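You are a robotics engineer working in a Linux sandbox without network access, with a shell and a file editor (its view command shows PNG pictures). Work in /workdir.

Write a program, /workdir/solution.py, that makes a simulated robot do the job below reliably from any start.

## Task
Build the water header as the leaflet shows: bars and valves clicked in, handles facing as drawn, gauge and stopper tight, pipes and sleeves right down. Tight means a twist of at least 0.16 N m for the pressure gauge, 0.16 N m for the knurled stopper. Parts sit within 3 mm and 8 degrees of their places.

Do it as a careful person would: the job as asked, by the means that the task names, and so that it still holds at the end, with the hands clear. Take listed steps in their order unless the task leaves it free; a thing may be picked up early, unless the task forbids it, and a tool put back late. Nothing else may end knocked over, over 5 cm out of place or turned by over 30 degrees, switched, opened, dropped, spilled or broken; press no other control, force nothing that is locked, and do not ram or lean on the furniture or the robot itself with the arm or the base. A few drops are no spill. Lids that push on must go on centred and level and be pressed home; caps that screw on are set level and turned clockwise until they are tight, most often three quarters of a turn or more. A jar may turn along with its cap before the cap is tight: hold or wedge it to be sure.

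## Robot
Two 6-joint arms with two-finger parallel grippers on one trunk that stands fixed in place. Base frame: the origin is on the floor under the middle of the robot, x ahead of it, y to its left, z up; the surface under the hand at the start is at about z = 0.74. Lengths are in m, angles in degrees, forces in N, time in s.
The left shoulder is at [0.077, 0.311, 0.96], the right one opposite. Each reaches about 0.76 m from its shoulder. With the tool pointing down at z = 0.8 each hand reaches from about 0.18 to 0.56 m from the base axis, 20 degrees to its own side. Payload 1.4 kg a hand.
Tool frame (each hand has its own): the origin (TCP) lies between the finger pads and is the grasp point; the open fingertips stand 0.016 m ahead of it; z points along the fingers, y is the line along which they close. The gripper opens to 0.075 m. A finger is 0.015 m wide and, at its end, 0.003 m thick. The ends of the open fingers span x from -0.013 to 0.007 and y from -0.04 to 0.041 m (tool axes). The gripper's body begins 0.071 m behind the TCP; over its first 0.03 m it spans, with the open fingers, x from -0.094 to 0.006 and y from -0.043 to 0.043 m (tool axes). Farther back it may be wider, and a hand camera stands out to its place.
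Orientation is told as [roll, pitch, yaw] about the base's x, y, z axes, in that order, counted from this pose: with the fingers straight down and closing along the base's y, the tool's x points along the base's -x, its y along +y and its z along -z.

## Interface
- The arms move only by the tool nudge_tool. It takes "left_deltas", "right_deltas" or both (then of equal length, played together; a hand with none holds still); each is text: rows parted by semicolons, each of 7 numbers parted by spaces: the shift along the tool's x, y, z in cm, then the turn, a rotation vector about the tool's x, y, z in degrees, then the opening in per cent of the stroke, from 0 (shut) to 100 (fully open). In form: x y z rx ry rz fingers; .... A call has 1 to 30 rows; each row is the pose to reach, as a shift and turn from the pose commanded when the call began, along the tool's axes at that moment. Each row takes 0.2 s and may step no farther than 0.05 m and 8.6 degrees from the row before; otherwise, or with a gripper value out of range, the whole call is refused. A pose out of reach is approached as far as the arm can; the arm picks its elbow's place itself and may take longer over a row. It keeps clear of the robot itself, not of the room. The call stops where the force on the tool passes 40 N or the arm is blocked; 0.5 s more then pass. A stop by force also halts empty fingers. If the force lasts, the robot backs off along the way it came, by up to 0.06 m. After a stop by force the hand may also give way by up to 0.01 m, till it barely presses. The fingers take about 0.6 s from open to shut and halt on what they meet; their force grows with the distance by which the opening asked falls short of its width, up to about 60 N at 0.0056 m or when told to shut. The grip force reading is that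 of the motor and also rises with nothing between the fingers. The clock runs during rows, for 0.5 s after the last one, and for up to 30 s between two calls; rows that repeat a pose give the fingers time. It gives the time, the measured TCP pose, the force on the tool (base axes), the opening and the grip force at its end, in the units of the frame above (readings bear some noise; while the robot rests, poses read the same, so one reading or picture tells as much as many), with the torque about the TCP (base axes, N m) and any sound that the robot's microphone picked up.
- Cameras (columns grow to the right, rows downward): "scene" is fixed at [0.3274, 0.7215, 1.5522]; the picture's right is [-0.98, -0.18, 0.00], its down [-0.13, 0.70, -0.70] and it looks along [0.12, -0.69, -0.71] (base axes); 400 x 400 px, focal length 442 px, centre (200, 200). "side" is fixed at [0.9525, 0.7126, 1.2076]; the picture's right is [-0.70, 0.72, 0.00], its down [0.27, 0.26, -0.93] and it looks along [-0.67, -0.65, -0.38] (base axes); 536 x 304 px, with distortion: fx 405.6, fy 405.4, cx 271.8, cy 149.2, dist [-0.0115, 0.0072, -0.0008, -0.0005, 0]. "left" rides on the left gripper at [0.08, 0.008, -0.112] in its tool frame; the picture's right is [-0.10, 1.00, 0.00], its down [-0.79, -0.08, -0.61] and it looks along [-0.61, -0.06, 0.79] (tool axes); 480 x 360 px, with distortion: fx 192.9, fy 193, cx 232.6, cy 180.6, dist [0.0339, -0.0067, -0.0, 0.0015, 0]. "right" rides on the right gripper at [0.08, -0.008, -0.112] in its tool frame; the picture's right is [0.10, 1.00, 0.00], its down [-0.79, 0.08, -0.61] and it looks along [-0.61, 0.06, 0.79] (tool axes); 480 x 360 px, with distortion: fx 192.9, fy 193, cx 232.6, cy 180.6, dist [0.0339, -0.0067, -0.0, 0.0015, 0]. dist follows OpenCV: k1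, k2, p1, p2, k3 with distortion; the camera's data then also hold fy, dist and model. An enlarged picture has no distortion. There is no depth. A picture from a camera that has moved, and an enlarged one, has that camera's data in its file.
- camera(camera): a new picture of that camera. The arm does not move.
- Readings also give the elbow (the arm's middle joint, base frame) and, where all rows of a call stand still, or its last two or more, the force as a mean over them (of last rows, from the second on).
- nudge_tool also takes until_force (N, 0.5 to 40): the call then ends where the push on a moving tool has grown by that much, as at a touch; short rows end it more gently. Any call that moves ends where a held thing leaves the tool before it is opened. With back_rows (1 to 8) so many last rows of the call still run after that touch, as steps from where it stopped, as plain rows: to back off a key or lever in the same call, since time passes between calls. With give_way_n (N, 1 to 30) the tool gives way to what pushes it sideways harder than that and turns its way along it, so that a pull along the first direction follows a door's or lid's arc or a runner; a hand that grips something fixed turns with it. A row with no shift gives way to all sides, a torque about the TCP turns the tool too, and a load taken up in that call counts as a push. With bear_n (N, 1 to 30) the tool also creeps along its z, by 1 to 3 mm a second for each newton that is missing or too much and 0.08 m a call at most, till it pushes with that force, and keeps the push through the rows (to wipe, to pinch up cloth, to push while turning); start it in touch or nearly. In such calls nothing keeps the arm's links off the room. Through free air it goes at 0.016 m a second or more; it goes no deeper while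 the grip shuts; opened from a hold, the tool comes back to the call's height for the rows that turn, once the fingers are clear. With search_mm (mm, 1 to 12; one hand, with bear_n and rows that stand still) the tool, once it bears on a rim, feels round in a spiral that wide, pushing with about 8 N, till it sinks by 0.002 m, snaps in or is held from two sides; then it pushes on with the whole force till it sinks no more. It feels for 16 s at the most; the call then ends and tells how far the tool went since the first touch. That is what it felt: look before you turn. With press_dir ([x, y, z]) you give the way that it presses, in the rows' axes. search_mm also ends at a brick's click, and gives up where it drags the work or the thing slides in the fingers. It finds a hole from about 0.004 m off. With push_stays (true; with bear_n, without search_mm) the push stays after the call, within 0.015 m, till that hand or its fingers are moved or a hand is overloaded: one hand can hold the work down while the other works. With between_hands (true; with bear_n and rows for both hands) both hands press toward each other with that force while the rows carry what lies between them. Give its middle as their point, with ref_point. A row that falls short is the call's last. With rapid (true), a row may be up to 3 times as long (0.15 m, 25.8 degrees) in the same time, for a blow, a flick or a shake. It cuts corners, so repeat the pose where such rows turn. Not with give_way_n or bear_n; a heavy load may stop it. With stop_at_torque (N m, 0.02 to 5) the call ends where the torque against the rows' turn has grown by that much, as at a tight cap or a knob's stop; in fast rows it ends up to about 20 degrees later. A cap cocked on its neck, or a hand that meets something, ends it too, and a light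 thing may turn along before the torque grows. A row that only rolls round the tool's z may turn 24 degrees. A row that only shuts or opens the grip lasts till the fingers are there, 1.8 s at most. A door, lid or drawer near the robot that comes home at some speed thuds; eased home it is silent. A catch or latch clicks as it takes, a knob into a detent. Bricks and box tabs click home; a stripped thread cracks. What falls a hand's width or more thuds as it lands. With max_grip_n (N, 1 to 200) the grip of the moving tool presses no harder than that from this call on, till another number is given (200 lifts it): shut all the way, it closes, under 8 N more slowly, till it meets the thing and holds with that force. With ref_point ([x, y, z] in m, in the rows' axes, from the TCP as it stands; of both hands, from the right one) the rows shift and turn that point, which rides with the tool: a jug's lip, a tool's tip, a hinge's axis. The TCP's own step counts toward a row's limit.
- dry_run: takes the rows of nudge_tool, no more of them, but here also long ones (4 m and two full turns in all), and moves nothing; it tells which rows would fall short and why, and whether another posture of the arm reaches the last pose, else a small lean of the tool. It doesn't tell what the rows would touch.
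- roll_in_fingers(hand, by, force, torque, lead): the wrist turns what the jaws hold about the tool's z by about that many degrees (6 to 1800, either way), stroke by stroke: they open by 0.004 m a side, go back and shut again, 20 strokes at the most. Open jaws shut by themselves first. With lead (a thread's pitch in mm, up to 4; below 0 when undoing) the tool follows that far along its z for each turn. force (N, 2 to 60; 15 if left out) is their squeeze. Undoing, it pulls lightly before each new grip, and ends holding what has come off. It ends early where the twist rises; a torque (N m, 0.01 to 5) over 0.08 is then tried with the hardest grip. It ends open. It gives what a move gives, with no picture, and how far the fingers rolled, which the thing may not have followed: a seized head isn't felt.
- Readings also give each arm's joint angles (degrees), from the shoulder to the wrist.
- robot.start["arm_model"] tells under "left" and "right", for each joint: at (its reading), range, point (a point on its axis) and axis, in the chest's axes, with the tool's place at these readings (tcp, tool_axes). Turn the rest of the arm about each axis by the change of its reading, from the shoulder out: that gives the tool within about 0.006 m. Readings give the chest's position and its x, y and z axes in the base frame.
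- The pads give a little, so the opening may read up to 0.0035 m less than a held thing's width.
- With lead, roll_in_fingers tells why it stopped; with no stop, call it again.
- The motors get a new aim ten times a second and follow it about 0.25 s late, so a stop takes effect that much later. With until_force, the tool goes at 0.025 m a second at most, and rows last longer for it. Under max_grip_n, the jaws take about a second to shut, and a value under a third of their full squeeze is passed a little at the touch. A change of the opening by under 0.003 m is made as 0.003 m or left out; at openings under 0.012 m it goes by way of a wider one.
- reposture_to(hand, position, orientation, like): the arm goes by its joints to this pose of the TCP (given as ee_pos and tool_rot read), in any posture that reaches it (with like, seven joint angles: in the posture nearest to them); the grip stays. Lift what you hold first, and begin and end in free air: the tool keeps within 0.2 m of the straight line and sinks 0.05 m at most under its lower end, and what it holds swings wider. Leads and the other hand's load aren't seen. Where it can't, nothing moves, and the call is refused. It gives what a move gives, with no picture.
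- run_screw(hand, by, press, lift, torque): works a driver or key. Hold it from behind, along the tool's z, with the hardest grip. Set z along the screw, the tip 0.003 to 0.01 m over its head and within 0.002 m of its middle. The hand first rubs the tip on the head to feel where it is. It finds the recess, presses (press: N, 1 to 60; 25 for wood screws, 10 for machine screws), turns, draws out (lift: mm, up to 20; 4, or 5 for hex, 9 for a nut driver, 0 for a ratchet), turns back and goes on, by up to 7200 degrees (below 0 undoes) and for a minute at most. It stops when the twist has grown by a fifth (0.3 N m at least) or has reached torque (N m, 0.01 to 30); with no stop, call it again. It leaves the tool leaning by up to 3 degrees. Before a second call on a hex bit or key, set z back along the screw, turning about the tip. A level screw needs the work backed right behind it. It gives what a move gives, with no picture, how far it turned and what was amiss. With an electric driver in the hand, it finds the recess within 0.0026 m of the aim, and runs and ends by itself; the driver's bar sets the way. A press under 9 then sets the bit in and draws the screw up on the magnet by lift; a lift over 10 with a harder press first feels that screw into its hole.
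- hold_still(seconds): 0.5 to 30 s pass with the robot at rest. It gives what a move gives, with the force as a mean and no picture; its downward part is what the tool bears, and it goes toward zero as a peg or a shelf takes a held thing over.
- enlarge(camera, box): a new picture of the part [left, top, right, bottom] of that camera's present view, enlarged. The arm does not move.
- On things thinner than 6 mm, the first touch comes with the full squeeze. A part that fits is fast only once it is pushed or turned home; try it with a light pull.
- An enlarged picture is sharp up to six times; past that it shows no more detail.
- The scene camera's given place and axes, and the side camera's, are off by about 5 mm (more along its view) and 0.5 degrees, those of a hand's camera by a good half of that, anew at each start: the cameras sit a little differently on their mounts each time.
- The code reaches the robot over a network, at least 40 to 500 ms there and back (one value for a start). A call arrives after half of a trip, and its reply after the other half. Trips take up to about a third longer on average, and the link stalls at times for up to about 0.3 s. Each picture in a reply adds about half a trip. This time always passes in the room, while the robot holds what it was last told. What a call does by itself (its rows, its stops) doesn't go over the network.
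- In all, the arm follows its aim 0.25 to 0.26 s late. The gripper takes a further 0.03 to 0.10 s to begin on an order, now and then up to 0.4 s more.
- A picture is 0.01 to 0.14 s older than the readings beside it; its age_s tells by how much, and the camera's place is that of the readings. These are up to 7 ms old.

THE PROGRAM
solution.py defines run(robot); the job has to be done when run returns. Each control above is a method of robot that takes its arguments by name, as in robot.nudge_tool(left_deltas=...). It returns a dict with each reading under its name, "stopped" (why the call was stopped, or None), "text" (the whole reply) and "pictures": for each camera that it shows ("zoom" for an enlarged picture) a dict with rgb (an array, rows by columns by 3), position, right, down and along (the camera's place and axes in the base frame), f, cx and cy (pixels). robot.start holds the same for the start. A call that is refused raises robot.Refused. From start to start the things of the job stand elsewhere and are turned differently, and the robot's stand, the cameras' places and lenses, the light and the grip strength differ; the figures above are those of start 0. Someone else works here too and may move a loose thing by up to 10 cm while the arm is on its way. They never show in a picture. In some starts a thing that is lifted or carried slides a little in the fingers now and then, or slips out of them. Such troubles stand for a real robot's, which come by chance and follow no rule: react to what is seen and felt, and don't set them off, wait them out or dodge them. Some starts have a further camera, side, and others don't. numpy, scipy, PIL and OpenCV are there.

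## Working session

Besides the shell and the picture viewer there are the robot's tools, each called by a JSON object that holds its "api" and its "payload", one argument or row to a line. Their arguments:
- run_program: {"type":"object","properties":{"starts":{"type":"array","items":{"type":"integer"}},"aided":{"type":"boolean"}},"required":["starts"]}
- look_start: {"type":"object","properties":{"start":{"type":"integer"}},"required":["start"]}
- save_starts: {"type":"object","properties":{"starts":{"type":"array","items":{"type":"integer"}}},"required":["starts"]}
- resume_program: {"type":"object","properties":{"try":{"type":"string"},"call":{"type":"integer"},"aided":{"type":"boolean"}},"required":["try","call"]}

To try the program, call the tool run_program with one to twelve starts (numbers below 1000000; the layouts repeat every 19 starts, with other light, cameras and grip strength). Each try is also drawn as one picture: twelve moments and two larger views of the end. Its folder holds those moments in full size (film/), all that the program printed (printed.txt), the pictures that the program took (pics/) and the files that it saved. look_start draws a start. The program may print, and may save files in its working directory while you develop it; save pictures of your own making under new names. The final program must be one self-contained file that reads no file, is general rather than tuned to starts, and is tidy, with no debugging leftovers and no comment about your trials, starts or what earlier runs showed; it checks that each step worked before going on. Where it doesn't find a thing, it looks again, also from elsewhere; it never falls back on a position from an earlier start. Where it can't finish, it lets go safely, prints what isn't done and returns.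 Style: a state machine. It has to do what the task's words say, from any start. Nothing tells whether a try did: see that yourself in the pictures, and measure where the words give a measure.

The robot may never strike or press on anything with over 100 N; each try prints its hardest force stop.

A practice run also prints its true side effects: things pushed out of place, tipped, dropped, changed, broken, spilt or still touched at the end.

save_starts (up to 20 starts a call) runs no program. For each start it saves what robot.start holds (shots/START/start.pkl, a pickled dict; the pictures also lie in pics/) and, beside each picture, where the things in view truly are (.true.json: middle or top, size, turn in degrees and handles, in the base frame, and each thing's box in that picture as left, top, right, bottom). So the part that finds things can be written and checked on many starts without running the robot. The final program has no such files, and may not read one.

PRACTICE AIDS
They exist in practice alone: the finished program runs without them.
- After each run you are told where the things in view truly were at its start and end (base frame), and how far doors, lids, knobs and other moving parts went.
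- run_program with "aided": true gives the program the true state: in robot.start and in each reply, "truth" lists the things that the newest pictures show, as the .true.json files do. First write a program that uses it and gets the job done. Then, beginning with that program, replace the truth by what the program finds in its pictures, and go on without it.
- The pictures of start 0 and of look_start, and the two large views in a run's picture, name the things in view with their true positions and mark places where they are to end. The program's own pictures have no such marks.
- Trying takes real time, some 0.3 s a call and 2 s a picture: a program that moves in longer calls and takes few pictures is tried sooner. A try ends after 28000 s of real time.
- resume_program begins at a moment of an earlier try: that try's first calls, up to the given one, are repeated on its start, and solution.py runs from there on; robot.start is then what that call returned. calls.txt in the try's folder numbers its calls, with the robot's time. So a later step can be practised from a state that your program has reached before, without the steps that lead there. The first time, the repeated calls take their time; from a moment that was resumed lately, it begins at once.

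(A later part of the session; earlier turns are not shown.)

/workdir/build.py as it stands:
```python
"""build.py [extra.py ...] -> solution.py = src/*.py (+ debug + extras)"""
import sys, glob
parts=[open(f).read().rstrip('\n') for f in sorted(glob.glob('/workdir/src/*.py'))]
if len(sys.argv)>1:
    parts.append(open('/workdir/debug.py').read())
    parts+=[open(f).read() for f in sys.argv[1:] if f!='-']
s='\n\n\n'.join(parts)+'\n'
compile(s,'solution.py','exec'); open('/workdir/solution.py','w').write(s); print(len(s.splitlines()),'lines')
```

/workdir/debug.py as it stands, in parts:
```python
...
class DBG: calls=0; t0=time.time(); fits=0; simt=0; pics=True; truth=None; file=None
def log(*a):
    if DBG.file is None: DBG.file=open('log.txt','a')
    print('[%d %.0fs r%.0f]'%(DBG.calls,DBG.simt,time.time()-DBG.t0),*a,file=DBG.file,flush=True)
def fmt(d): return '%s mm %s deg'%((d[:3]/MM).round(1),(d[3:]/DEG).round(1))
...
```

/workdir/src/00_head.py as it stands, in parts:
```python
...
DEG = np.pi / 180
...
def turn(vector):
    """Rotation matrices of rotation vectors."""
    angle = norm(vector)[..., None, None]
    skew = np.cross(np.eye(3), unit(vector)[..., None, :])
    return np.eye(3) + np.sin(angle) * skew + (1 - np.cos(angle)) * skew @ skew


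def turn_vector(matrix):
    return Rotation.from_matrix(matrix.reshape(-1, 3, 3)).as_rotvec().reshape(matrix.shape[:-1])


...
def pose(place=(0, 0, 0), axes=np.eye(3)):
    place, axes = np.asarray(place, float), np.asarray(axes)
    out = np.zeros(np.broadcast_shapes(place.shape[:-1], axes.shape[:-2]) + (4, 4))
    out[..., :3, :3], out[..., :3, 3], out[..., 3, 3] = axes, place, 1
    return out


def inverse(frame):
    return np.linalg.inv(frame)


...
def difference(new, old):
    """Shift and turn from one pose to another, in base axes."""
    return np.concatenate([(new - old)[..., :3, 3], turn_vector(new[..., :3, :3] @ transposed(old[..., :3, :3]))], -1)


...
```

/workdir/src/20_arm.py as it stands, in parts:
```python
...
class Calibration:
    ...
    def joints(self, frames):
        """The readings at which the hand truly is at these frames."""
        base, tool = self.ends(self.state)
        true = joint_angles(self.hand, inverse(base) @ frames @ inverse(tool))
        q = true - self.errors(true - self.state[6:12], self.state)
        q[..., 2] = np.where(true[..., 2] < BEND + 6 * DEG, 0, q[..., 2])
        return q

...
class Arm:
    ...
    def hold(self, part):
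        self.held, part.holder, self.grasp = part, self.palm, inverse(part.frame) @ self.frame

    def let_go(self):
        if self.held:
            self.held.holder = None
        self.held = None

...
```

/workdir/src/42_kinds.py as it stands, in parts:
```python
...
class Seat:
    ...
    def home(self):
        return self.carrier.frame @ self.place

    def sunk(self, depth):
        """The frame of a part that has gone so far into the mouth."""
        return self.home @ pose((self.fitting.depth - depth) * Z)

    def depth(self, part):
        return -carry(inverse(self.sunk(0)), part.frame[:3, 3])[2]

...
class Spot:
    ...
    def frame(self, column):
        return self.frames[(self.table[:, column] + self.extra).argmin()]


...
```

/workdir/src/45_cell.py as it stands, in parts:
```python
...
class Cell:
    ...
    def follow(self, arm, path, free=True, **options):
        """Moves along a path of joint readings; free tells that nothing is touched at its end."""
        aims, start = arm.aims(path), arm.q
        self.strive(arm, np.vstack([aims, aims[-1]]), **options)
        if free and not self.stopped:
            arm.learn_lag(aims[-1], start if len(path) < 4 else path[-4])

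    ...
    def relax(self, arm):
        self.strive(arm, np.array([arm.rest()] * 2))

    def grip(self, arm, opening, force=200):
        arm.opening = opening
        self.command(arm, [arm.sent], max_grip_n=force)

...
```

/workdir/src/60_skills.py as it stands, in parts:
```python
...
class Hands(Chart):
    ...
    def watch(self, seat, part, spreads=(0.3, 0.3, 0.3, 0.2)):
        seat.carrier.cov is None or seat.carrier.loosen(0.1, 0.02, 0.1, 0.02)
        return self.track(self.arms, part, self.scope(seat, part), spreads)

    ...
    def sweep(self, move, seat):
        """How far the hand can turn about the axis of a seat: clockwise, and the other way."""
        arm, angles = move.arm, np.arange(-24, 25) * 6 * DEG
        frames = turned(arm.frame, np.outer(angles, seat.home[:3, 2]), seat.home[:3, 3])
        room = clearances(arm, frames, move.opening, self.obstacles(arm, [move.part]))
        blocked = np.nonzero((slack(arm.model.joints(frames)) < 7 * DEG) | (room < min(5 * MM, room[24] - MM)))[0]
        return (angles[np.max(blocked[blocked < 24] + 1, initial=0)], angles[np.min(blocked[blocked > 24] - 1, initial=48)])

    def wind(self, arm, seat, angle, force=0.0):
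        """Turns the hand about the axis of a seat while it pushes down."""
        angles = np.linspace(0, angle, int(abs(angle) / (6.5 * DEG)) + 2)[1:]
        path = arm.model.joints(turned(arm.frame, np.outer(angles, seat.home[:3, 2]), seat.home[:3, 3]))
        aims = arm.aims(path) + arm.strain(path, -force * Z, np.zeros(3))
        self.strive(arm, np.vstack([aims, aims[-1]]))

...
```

```bash
cd /workdir && ./L 038
```

```text
== /workdir/runs/038_start2/log.txt
[187 258s r256]   track stopper sup 0.75 seen 117 in hand [ 1.9 -1.   0. ] mm [ 1.7  0.9 -0.8] deg
[191 264s r266]   watch sup 0.77/0.71 xy -0.0 9.4 depth -33.5 rot 0.5 -3.3 0.0 land -6.93 5.95
[194 266s r271]   watch sup 0.67/0.72 xy -0.6 1.3 depth -12.6 rot 0.6 -0.2 0.0 land -3.43 -0.08
[200 270s r280]   watch sup 0.69/0.73 xy 3.5 2.1 depth -14.6 rot 0.4 -1.8 -0.0 land 0.35 0.54
[204 273s r285]   watch sup 0.66/0.74 xy 3.7 1.5 depth -14.6 rot 0.2 -1.9 0.0 land 0.53 -0.05
[207 274s r289]   watch sup 0.67/0.74 xy 3.2 1.5 depth -14.6 rot 0.2 -1.6 0.0 land -0.00 -0.06
[208 276s r291]   swing 2.4 F [-6.7 -3.7 -0.8]
[210 276s r292]   watch sup 0.75/0.68 xy 0.2 -0.7 depth 5.7 rot -0.3 -0.1 0.0 
[210 276s r292] sweep -59.99999999999999 24.0
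[212 279s r297] wound F [8.9 3.5 4.4] T [-0.09, -0.05, 0.11] q [24.91 53.03 57.18 46.29  0.99  6.42]
[213 281s r300] wound F [-9.7 -6.2  1.9] T [0.01, -0.05, 0.11] q [26.91 56.   51.4  52.99 13.22 35.48]
[213 281s r300] total -58.38679925175308 w 0.0288
[216 282s r303]   watch sup 0.70/0.71 xy -0.5 0.2 depth 6.1 rot 0.6 -2.3 -0.0 
[219 283s r306]   watch sup 0.75/0.72 xy -0.3 0.6 depth 6.1 rot 0.3 -3.2 0.0 
[220 287s r309] back 84.0 F [-12.3  -2.7  -2. ] T [-0.04, -0.07, -0.08]
[223 291s r313] off [ 1.3 -0.9  2.7] mm [-1.8  4.1  3.6] deg
[224 292s r315] sweep -90.0 0.0
[226 295s r320] wound F [9.3 4.7 5. ] T [-0.04, -0.02, 0.12] q [24.56 54.8  53.77 49.16 -3.31 -6.89]
[227 298s r324] wound F [-10.6  -6.4   3.1] T [-0.01, 0.03, 0.12] q [27.19 59.21 45.23 58.03 14.49 37.12]
[227 298s r324] total -147.28091153160833 w 0.0288
[230 299s r328]   watch sup 0.66/0.72 xy -0.8 -0.9 depth 6.3 rot -2.4 -2.3 -0.0 
[233 300s r331]   watch sup 0.71/0.71 xy -0.7 -0.9 depth 6.3 rot -2.2 -2.9 0.0 
[234 304s r334] back 84.0 F [-13.5  -4.7  -0.8] T [-0.07, -0.07, -0.1]
[237 307s r337] off [-4.7 -2.8 -9.1] mm [0.2 4.5 3.7] deg
[238 309s r339] sweep -90.0 6.0
[240 312s r344] wound F [8.4 2.8 4. ] T [-0.05, -0.03, 0.13] q [24.93 55.51 55.01 48.02 -1.8  -5.29]
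[241 314s r348] wound F [-10.6  -7.    2.4] T [0.06, 0.01, 0.1] q [27.41 61.17 43.91 59.04 14.9  39.12]
[241 314s r348] total -236.48894175558019 w 0.0288
[244 315s r351]   watch sup 0.68/0.70 xy -1.6 -0.9 depth 7.0 rot -1.4 0.9 0.0 
[247 317s r355]   watch sup 0.70/0.70 xy -1.4 -0.2 depth 6.8 rot -0.4 -0.2 -0.0 
[248 321s r358] back 90.0 F [-13.6  -3.3  -0.7] T [-0.02, -0.09, -0.05]
[251 324s r361] off [-1.1 -0.5 -5.6] mm [-1.2  0.4  3.5] deg
[252 326s r363] sweep -90.0 0.0
[254 329s r367] wound F [9.5 4.3 5.1] T [-0.02, 0.01, 0.13] q [24.8  55.91 53.57 48.65 -3.07 -8.76]
[255 331s r370] wound F [-10.5  -5.7   2. ] T [0.09, -0.03, 0.12] q [27.11 61.31 42.9  58.99 13.99 35.15]
[255 331s r370] total -325.56611252824956 w 0.0288
[258 332s r373]   watch sup 0.67/0.71 xy -1.0 0.2 depth 7.4 rot 1.1 -0.3 -0.0 
[261 334s r376]   watch sup 0.71/0.71 xy -1.2 0.2 depth 7.2 rot 1.5 -1.2 -0.0 
[262 337s r379] back 84.0 F [-12.3  -5.   -0.7] T [-0.02, -0.11, -0.13]
[265 341s r383] off [-0.6 -0.4 -3.3] mm [-3.1  1.6  2.9] deg
[266 343s r385] sweep -90.0 0.0
[268 346s r391] wound F [10.3  4.6  3.6] T [0.01, 0.0, 0.11] q [24.83 56.2  52.48 49.77 -2.25 -6.01]
[269 349s r395] wound F [-10.2  -5.9   1.1] T [0.08, 0.05, 0.11] q [27.2  61.51 42.   60.21 14.8  38.49]
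[269 349s r395] total -415.05662557005763 w 0.0288
[272 350s r398]   watch sup 0.70/0.72 xy -0.6 0.1 depth 7.4 rot -0.4 -3.3 -0.0 
[275 351s r400]   watch sup 0.74/0.71 xy -0.8 0.4 depth 7.3 rot -0.9 -3.8 0.0 
[276 355s r403] back 90.0 F [-12.3  -4.5  -1. ] T [-0.03, -0.07, -0.06]
[279 359s r407] off [ 2.6 -0.8  4.1] mm [-1.4  3.   3.7] deg
[280 361s r409] sweep -90.0 0.0
[282 364s r414] wound F [10.1  3.8  3.1] T [-0.04, -0.01, 0.12] q [ 24.85  56.06  51.05  51.38  -3.18 -10.  ]
[283 366s r417] wound F [-4.7 -4.4  2.3] T [0.09, 0.03, 0.12] q [27.11 61.78 39.87 61.67 13.71 33.82]
[283 366s r417] total -503.90042227739946 w 0.0286
[286 367s r421]   watch sup 0.68/0.71 xy -1.0 -0.2 depth 7.7 rot -1.9 -2.0 -0.0 
[289 369s r424]   watch sup 0.72/0.69 xy -1.1 -0.0 depth 7.6 rot -1.4 -3.2 -0.0 
[290 373s r427] back 84.0 F [-9.  -1.8 -0.6] T [-0.04, -0.07, -0.1]
[293 376s r430] off [ 0.2 -0.8 -0.1] mm [0.1 3.8 3.7] deg
[294 378s r432] sweep -90.0 0.0
[296 381s r437] wound F [9.7 2.6 3.5] T [0.0, 0.02, 0.11] q [24.64 55.28 53.7  48.82 -3.33 -7.91]
[297 383s r441] wound F [-10.4  -6.1   1.5] T [0.0, -0.04, 0.11] q [27.25 59.81 44.88 57.79 14.6  36.  ]
[297 383s r441] total -593.0205641099303 w 0.029
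[300 384s r444]   watch sup 0.63/0.69 xy -0.7 -0.5 depth 8.3 rot -2.3 -1.5 -0.0 
[303 386s r448]   watch sup 0.73/0.69 xy -1.2 -0.3 depth 8.0 rot -2.1 -2.7 0.0 
[304 390s r451] back 84.0 F [-12.9  -4.9  -0.3] T [0.0, -0.06, -0.12]
[307 394s r454] off [ 0.7 -1.8  1.5] mm [-0.6  2.5  1.5] deg
[308 396s r456] sweep -84.0 6.0
[310 399s r462] wound F [4.8 1.6 1.1] T [-0.02, 0.02, 0.14] q [25.1  56.8  50.32 51.62 -1.68 -6.8 ]
[311 401s r466] wound F [-10.9  -6.2  -0.1] T [0.15, -0.01, 0.15] q [27.06 62.97 38.18 62.6  13.75 34.13]
[311 401s r466] total -676.0324271015427 w 0.0288
[314 402s r469]   watch sup 0.68/0.69 xy -0.9 -0.1 depth 8.5 rot -1.4 -0.4 -0.0 
[317 403s r472]   watch sup 0.73/0.68 xy -1.2 0.1 depth 8.4 rot -1.2 -2.5 -0.0 
[318 407s r475] back 84.0 F [-12.3  -4.5  -1.2] T [-0.02, -0.09, -0.11]
[321 410s r478] off [1.7 0.8 0.4] mm [-1.3  2.3  3.4] deg
[322 412s r480] sweep -90.0 0.0
[324 415s r485] wound F [8.  3.1 2.4] T [0.07, 0.04, 0.13] q [25.   57.08 50.21 51.22 -2.09 -7.28]
[325 417s r490] wound F [-11.9  -6.3   1.3] T [0.14, 0.01, 0.15] q [27.04 63.76 37.02 63.24 14.5  36.56]
[325 417s r490] total -765.23770293257 w 0.0283
[328 418s r493]   watch sup 0.68/0.67 xy -0.9 0.1 depth 8.9 rot -1.3 -2.0 -0.0 
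[331 419s r496]   watch sup 0.73/0.68 xy -1.2 -0.2 depth 8.6 rot -1.7 -3.2 0.0 
[332 423s r499] back 84.0 F [-14.   -2.7  -1.5] T [-0.06, -0.09, -0.14]
[335 427s r503] off [-0.8 -0.3 -0.4] mm [-0.9  3.5  3.8] deg
[336 429s r505] END done 2 of 19
```

```bash
cd /workdir; cat > exp/x1.py <<'E'
DBG.resume='/workdir/runs/038_start2/ck/0336_stroke.pkl'
def tq(j,arm): return 'F %s T %s'%(arm.force,j.robot.last[arm.hand+'_torque'])
def hook(j):
    m,seat=j.move,j.seat; arm,part=m.arm,m.part; total=0
    for k,force in enumerate((12,12,12,12,12,12,12,20,30,45,200)):
        j.grip(arm,0,force); arm.hold(part); lo,hi=j.sweep(m,seat); F=arm.frame; T=[]
        for h in range(3):
            j.wind(arm,seat,lo/3,2); T.append(j.robot.last[arm.hand+'_torque'][2])
        total+=difference(arm.frame,F)[5]/DEG; log('grip',force,j.robot.last[arm.hand+'_gripper_force'],'lo %.0f total %.0f'%(lo/DEG,total),'w',arm.width,T)
        j.relax(arm); j.grip(arm,m.opening); arm.let_go(); j.watch(seat,part,(.5,.5,.7,.2))
        spin=turn_vector(seat.home[:3,:3].T@(arm.frame@inverse(m.grip))[:3,:3])[2]
        ideal=seat.sunk(seat.depth(part))@pose(axes=turn(np.outer(spin+np.linspace(0,88,15)*DEG,Z)))
        j.follow(arm,arm.model.joints(ideal@m.grip)); part.frame=ideal[-1]; log('off',fmt(difference(arm.frame,part.frame@m.grip)),tq(j,arm))
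    return True
DBG.hook=hook
E
python build.py exp/x1.py
```

```text
2531 lines
```

{"api": "resume_program", "payload": {
  "try": "038_start2",
  "call": 336,
  "aided": true
}}

```text
start 2: the program crashed; ended at 548 s after 80 calls; force stops 0; side effects: none; picture: runs/039_start2/film.png
truly, at the start (base frame, m): blue pipe stub middle [0.605, 0.375, 0.796], turned -108.0 degrees; copper sleeve middle [0.439, -0.449, 0.764], turned -89.0 degrees; blue pipe stub middle [0.589, 0.327, 0.796], turned -108.0 degrees; copper sleeve middle [0.438, -0.399, 0.764], turned -89.0 degrees; blue pipe stub middle [0.574, 0.28, 0.796], turned -108.0 degrees; copper sleeve middle [0.437, -0.349, 0.764], turned -89.0 degrees; red pipe stub middle [0.558, 0.232, 0.796], turned -108.0 degrees; copper sleeve middle [0.435, -0.299, 0.764], turned -89.0 degrees; red pipe stub middle [0.543, 0.184, 0.796], turned -108.0 degrees; copper sleeve middle [0.434, -0.249, 0.764], turned -89.0 degrees; cold water bar middle [0.33, 0.308, 0.763], turned -58.0 degrees; blue handled valve middle [0.542, -0.174, 0.774], turned -162.0 degrees; blue handled valve middle [0.504, -0.297, 0.778], turned -89.0 degrees; blue handled valve middle [0.506, -0.347, 0.778], turned -89.0 degrees; hot water bar middle [0.503, 0.304, 0.777], turned -108.0 degrees; red handled valve middle [0.507, -0.397, 0.778], turned -89.0 degrees
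truly, at the end (base frame, m): blue pipe stub middle [0.605, 0.375, 0.796], turned -108.0 degrees; copper sleeve middle [0.439, -0.449, 0.764], turned -89.0 degrees; blue pipe stub middle [0.589, 0.327, 0.796], turned -108.0 degrees; copper sleeve middle [0.438, -0.399, 0.764], turned -89.0 degrees; blue pipe stub middle [0.574, 0.28, 0.796], turned -108.0 degrees; copper sleeve middle [0.437, -0.349, 0.764], turned -89.0 degrees; red pipe stub middle [0.558, 0.232, 0.796], turned -108.0 degrees; copper sleeve middle [0.435, -0.299, 0.764], turned -89.0 degrees; red pipe stub middle [0.543, 0.184, 0.796], turned -108.0 degrees; copper sleeve middle [0.434, -0.249, 0.764], turned -89.0 degrees; cold water bar middle [0.46, -0.002, 0.783], turned -90.0 degrees; blue handled valve middle [0.542, -0.174, 0.774], turned -162.0 degrees; blue handled valve middle [0.504, -0.297, 0.778], turned -89.0 degrees; blue handled valve middle [0.506, -0.347, 0.778], turned -89.0 degrees; hot water bar middle [0.552, -0.002, 0.803], turned -90.0 degrees; red handled valve middle [0.507, -0.397, 0.778], turned -89.0 degrees
Traceback (most recent call last):
  File "solution.py", line 2508, in run
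    if DBG.hook and DBG.hook(job): return
                    ~~~~~~~~^^^^^
  File "solution.py", line 2525, in hook
    j.relax(arm); j.grip(arm,m.opening); arm.let_go(); j.watch(seat,part,(.5,.5,.7,.2))
                                                       ~~~~~~~^^^^^^^^^^^^^^^^^^^^^^^^^
  File "solution.py", line 2188, in watch
    return self.track(self.arms, part, self.scope(seat, part), spreads)
           ~~~~~~~~~~^^^^^^^^^^^^^^^^^^^^^^^^^^^^^^^^^^^^^^^^^^^^^^^^^^
  File "solution.py", line 2480, in _dtrack
    try: return _track(self,arms,part,points,spreads)
                ~~~~~~^^^^^^^^^^^^^^^^^^^^^^^^^^^^^^^
  File "solution.py", line 2079, in track
    raise Astray("the %s doesn't show where it should" % part.name)
<run_path>.Astray: the stopper doesn't show where it should
```

```bash
cd /workdir && ./L 039
```

```text
== /workdir/runs/039_start2/log.txt
[340 435s r238] grip 12 14.5 lo -84 total -83 w 0.0286 [0.14, 0.1, 0.09]
[344 437s r244]   watch sup 0.74/0.69 xy -2.2 -0.6 depth 9.2 rot -1.8 0.1 0.0 
[345 441s r248] off [-3.  -1.8  1.6] mm [-0.5  0.3  0.2] deg F [-12.9  -2.9  -1.7] T [-0.04, -0.04, -0.07]
[349 449s r261] grip 12 14.5 lo -90 total -171 w 0.0283 [0.11, 0.09, 0.13]
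[353 451s r266]   watch sup 0.70/0.70 xy -1.1 0.6 depth 9.9 rot 1.5 -0.5 -0.0 
[354 455s r269] off [-2.8 -1.5  1.5] mm [-0.   0.3  0. ] deg F [-12.5  -3.4  -0.5] T [-0.11, -0.08, -0.08]
[358 462s r282] grip 12 13.4 lo -90 total -260 w 0.0286 [0.1, 0.13, 0.14]
[362 464s r286]   watch sup 0.74/0.70 xy -1.3 0.2 depth 10.4 rot 1.0 -1.5 -0.0 
[363 469s r289] off [-1.7 -2.2  2.3] mm [-0.1  0.1 -0. ] deg F [-11.4  -4.4  -0.7] T [-0.05, -0.11, -0.06]
[367 477s r302] grip 12 9.1 lo -90 total -347 w 0.0288 [0.2, 0.22, 0.24]
[371 479s r307]   watch sup 0.65/0.69 xy -0.1 -0.5 depth 10.9 rot 0.7 -0.7 0.0 
[372 483s r310] off [-1.1 -2.1  0.7] mm [ 0.   0.1 -0.2] deg F [-10.8  -3.   -0.9] T [-0.12, -0.12, -0.11]
[376 490s r321] grip 12 9.8 lo -90 total -433 w 0.0288 [0.3, 0.24, 0.22]
[380 492s r326]   watch sup 0.76/0.70 xy -1.6 0.3 depth 10.4 rot 1.7 -2.8 0.0 
[381 497s r330] off [ 0.8 -1.5  4.6] mm [ 0.2 -0.5  0.4] deg F [-3.7  0.2  0.2] T [-0.07, -0.07, -0.1]
[385 504s r341] grip 12 9.3 lo -96 total -525 w 0.0288 [0.27, 0.27, 0.16]
[389 506s r346]   watch sup 0.65/0.67 xy -0.2 -0.3 depth 10.9 rot 0.8 -0.5 -0.0 
[390 510s r350] off [-1.5 -3.1 -0.9] mm [-0.2  0.2 -0.2] deg F [-12.2  -3.3  -2.2] T [-0.06, -0.06, -0.1]
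[394 517s r362] grip 12 11.3 lo -90 total -611 w 0.029 [0.31, 0.25, 0.23]
[398 520s r367]   watch sup 0.68/0.70 xy -1.5 -0.3 depth 10.9 rot -0.6 -1.5 0.0 
[399 524s r370] off [-2.2 -2.9  0.9] mm [-0.2  0.2 -0.2] deg F [-6.7 -1.4 -0.8] T [-0.03, -0.08, -0.11]
[403 531s r382] grip 20 17.5 lo -90 total -695 w 0.0288 [0.4, 0.37, 0.38]
[407 534s r388]   watch sup 0.73/0.70 xy -1.1 -0.2 depth 10.8 rot 0.6 -1.7 0.0 
[408 538s r392] off [ 0.3 -2.7  4.1] mm [ 0.3 -0.4  0. ] deg F [-8.2 -1.8 -0.4] T [-0.08, -0.1, -0.09]
[412 546s r405] grip 30 30.9 lo -96 total -784 w 0.0269 [0.51, 0.87, 0.55]
[416 548s r410]   watch sup 0.22/0.58 xy 16.4 -3.9 depth 7.6 rot -1.9 -0.8 -0.0 
[416 548s r410] Traceback (most recent call last):
  File "solution.py", line 2508, in run
    if DBG.hook and DBG.hook(job): return
                    ~~~~~~~~^^^^^
  File "solution.py", line 2525, in hook
    j.relax(arm); j.grip(arm,m.opening); arm.let_go(); j.watch(seat,part,(.5,.5,.7,.2))
                                                       ~~~~~~~^^^^^^^^^^^^^^^^^^^^^^^^^
  File "solution.py", line 2188, in watch
    return self.track(self.arms, part, self.scope(seat, part), spreads)
           ~~~~~~~~~~^^^^^^^^^^^^^^^^^^^^^^^^^^^^^^^^^^^^^^^^^^^^^^^^^^
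  File "solution.py", line 2480, in _dtrack
    try: return _track(self,arms,part,points,spreads)
                ~~~~~~^^^^^^^^^^^^^^^^^^^^^^^^^^^^^^^
  File "solution.py", line 2079, in track
    raise Astray("the %s doesn't show where it should" % part.name)
<run_path>.Astray: the stopper doesn't show where it should

[416 548s r410] END done 2 of 19
```

```bash
cd /workdir && wc -l src/*.py && ls exp runs | head -100
```

```text
   123 src/00_head.py
   262 src/10_solids.py
    79 src/15_shapes.py
   309 src/20_arm.py
    40 src/25_colours.py
   304 src/30_vision.py
   207 src/35_finder.py
    72 src/40_plan.py
   271 src/42_kinds.py
   233 src/45_cell.py
   148 src/50_chart.py
   198 src/60_skills.py
   140 src/70_job.py
  2386 total
exp:
base0.py
closeups.py
colour0.py
colour1.py
e1.py
e10.py
e11.py
e12.py
e13.py
e14.py
e15.py
e16.py
e17.py
e18.py
e2.py
e3.py
e4.py
e5.py
e6.py
e7.py
e8.py
e9.py
fingers.py
fingers2.py
ident.py
ident_fit.py
ident_reg.py
ident_reg2.py
measure0.py
measure1.py
r1.py
s17.py
sk.py
t_chart.py
t_plan.py
x1.py

runs:
002_start0
003_start0
005_start0
005_start1
005_start2
005_start3
005_start4
005_start5
005_start6
005_start7
005_start8
005_start9
006_start10
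006_start11
006_start12
006_start13
006_start14
006_start15
006_start16
006_start17
006_start18
007_start17
008_start17
009_start17
010_start17
011_start17
011_start36
011_start55
011_start74
012_start17
013_start17
014_start17
015_start17
016_start17
017_start17
018_start17
019_start17
020_start17
021_start17
022_start17
023_start17
024_start17
025_start17
026_start17
027_start17
028_start17
029_start17
029_start3
030_start17
031_start17
032_start17
033_start17
034_start19
034_start20
034_start21
034_start22
035_start23
035_start24
035_start25
035_start26
035_start27
```

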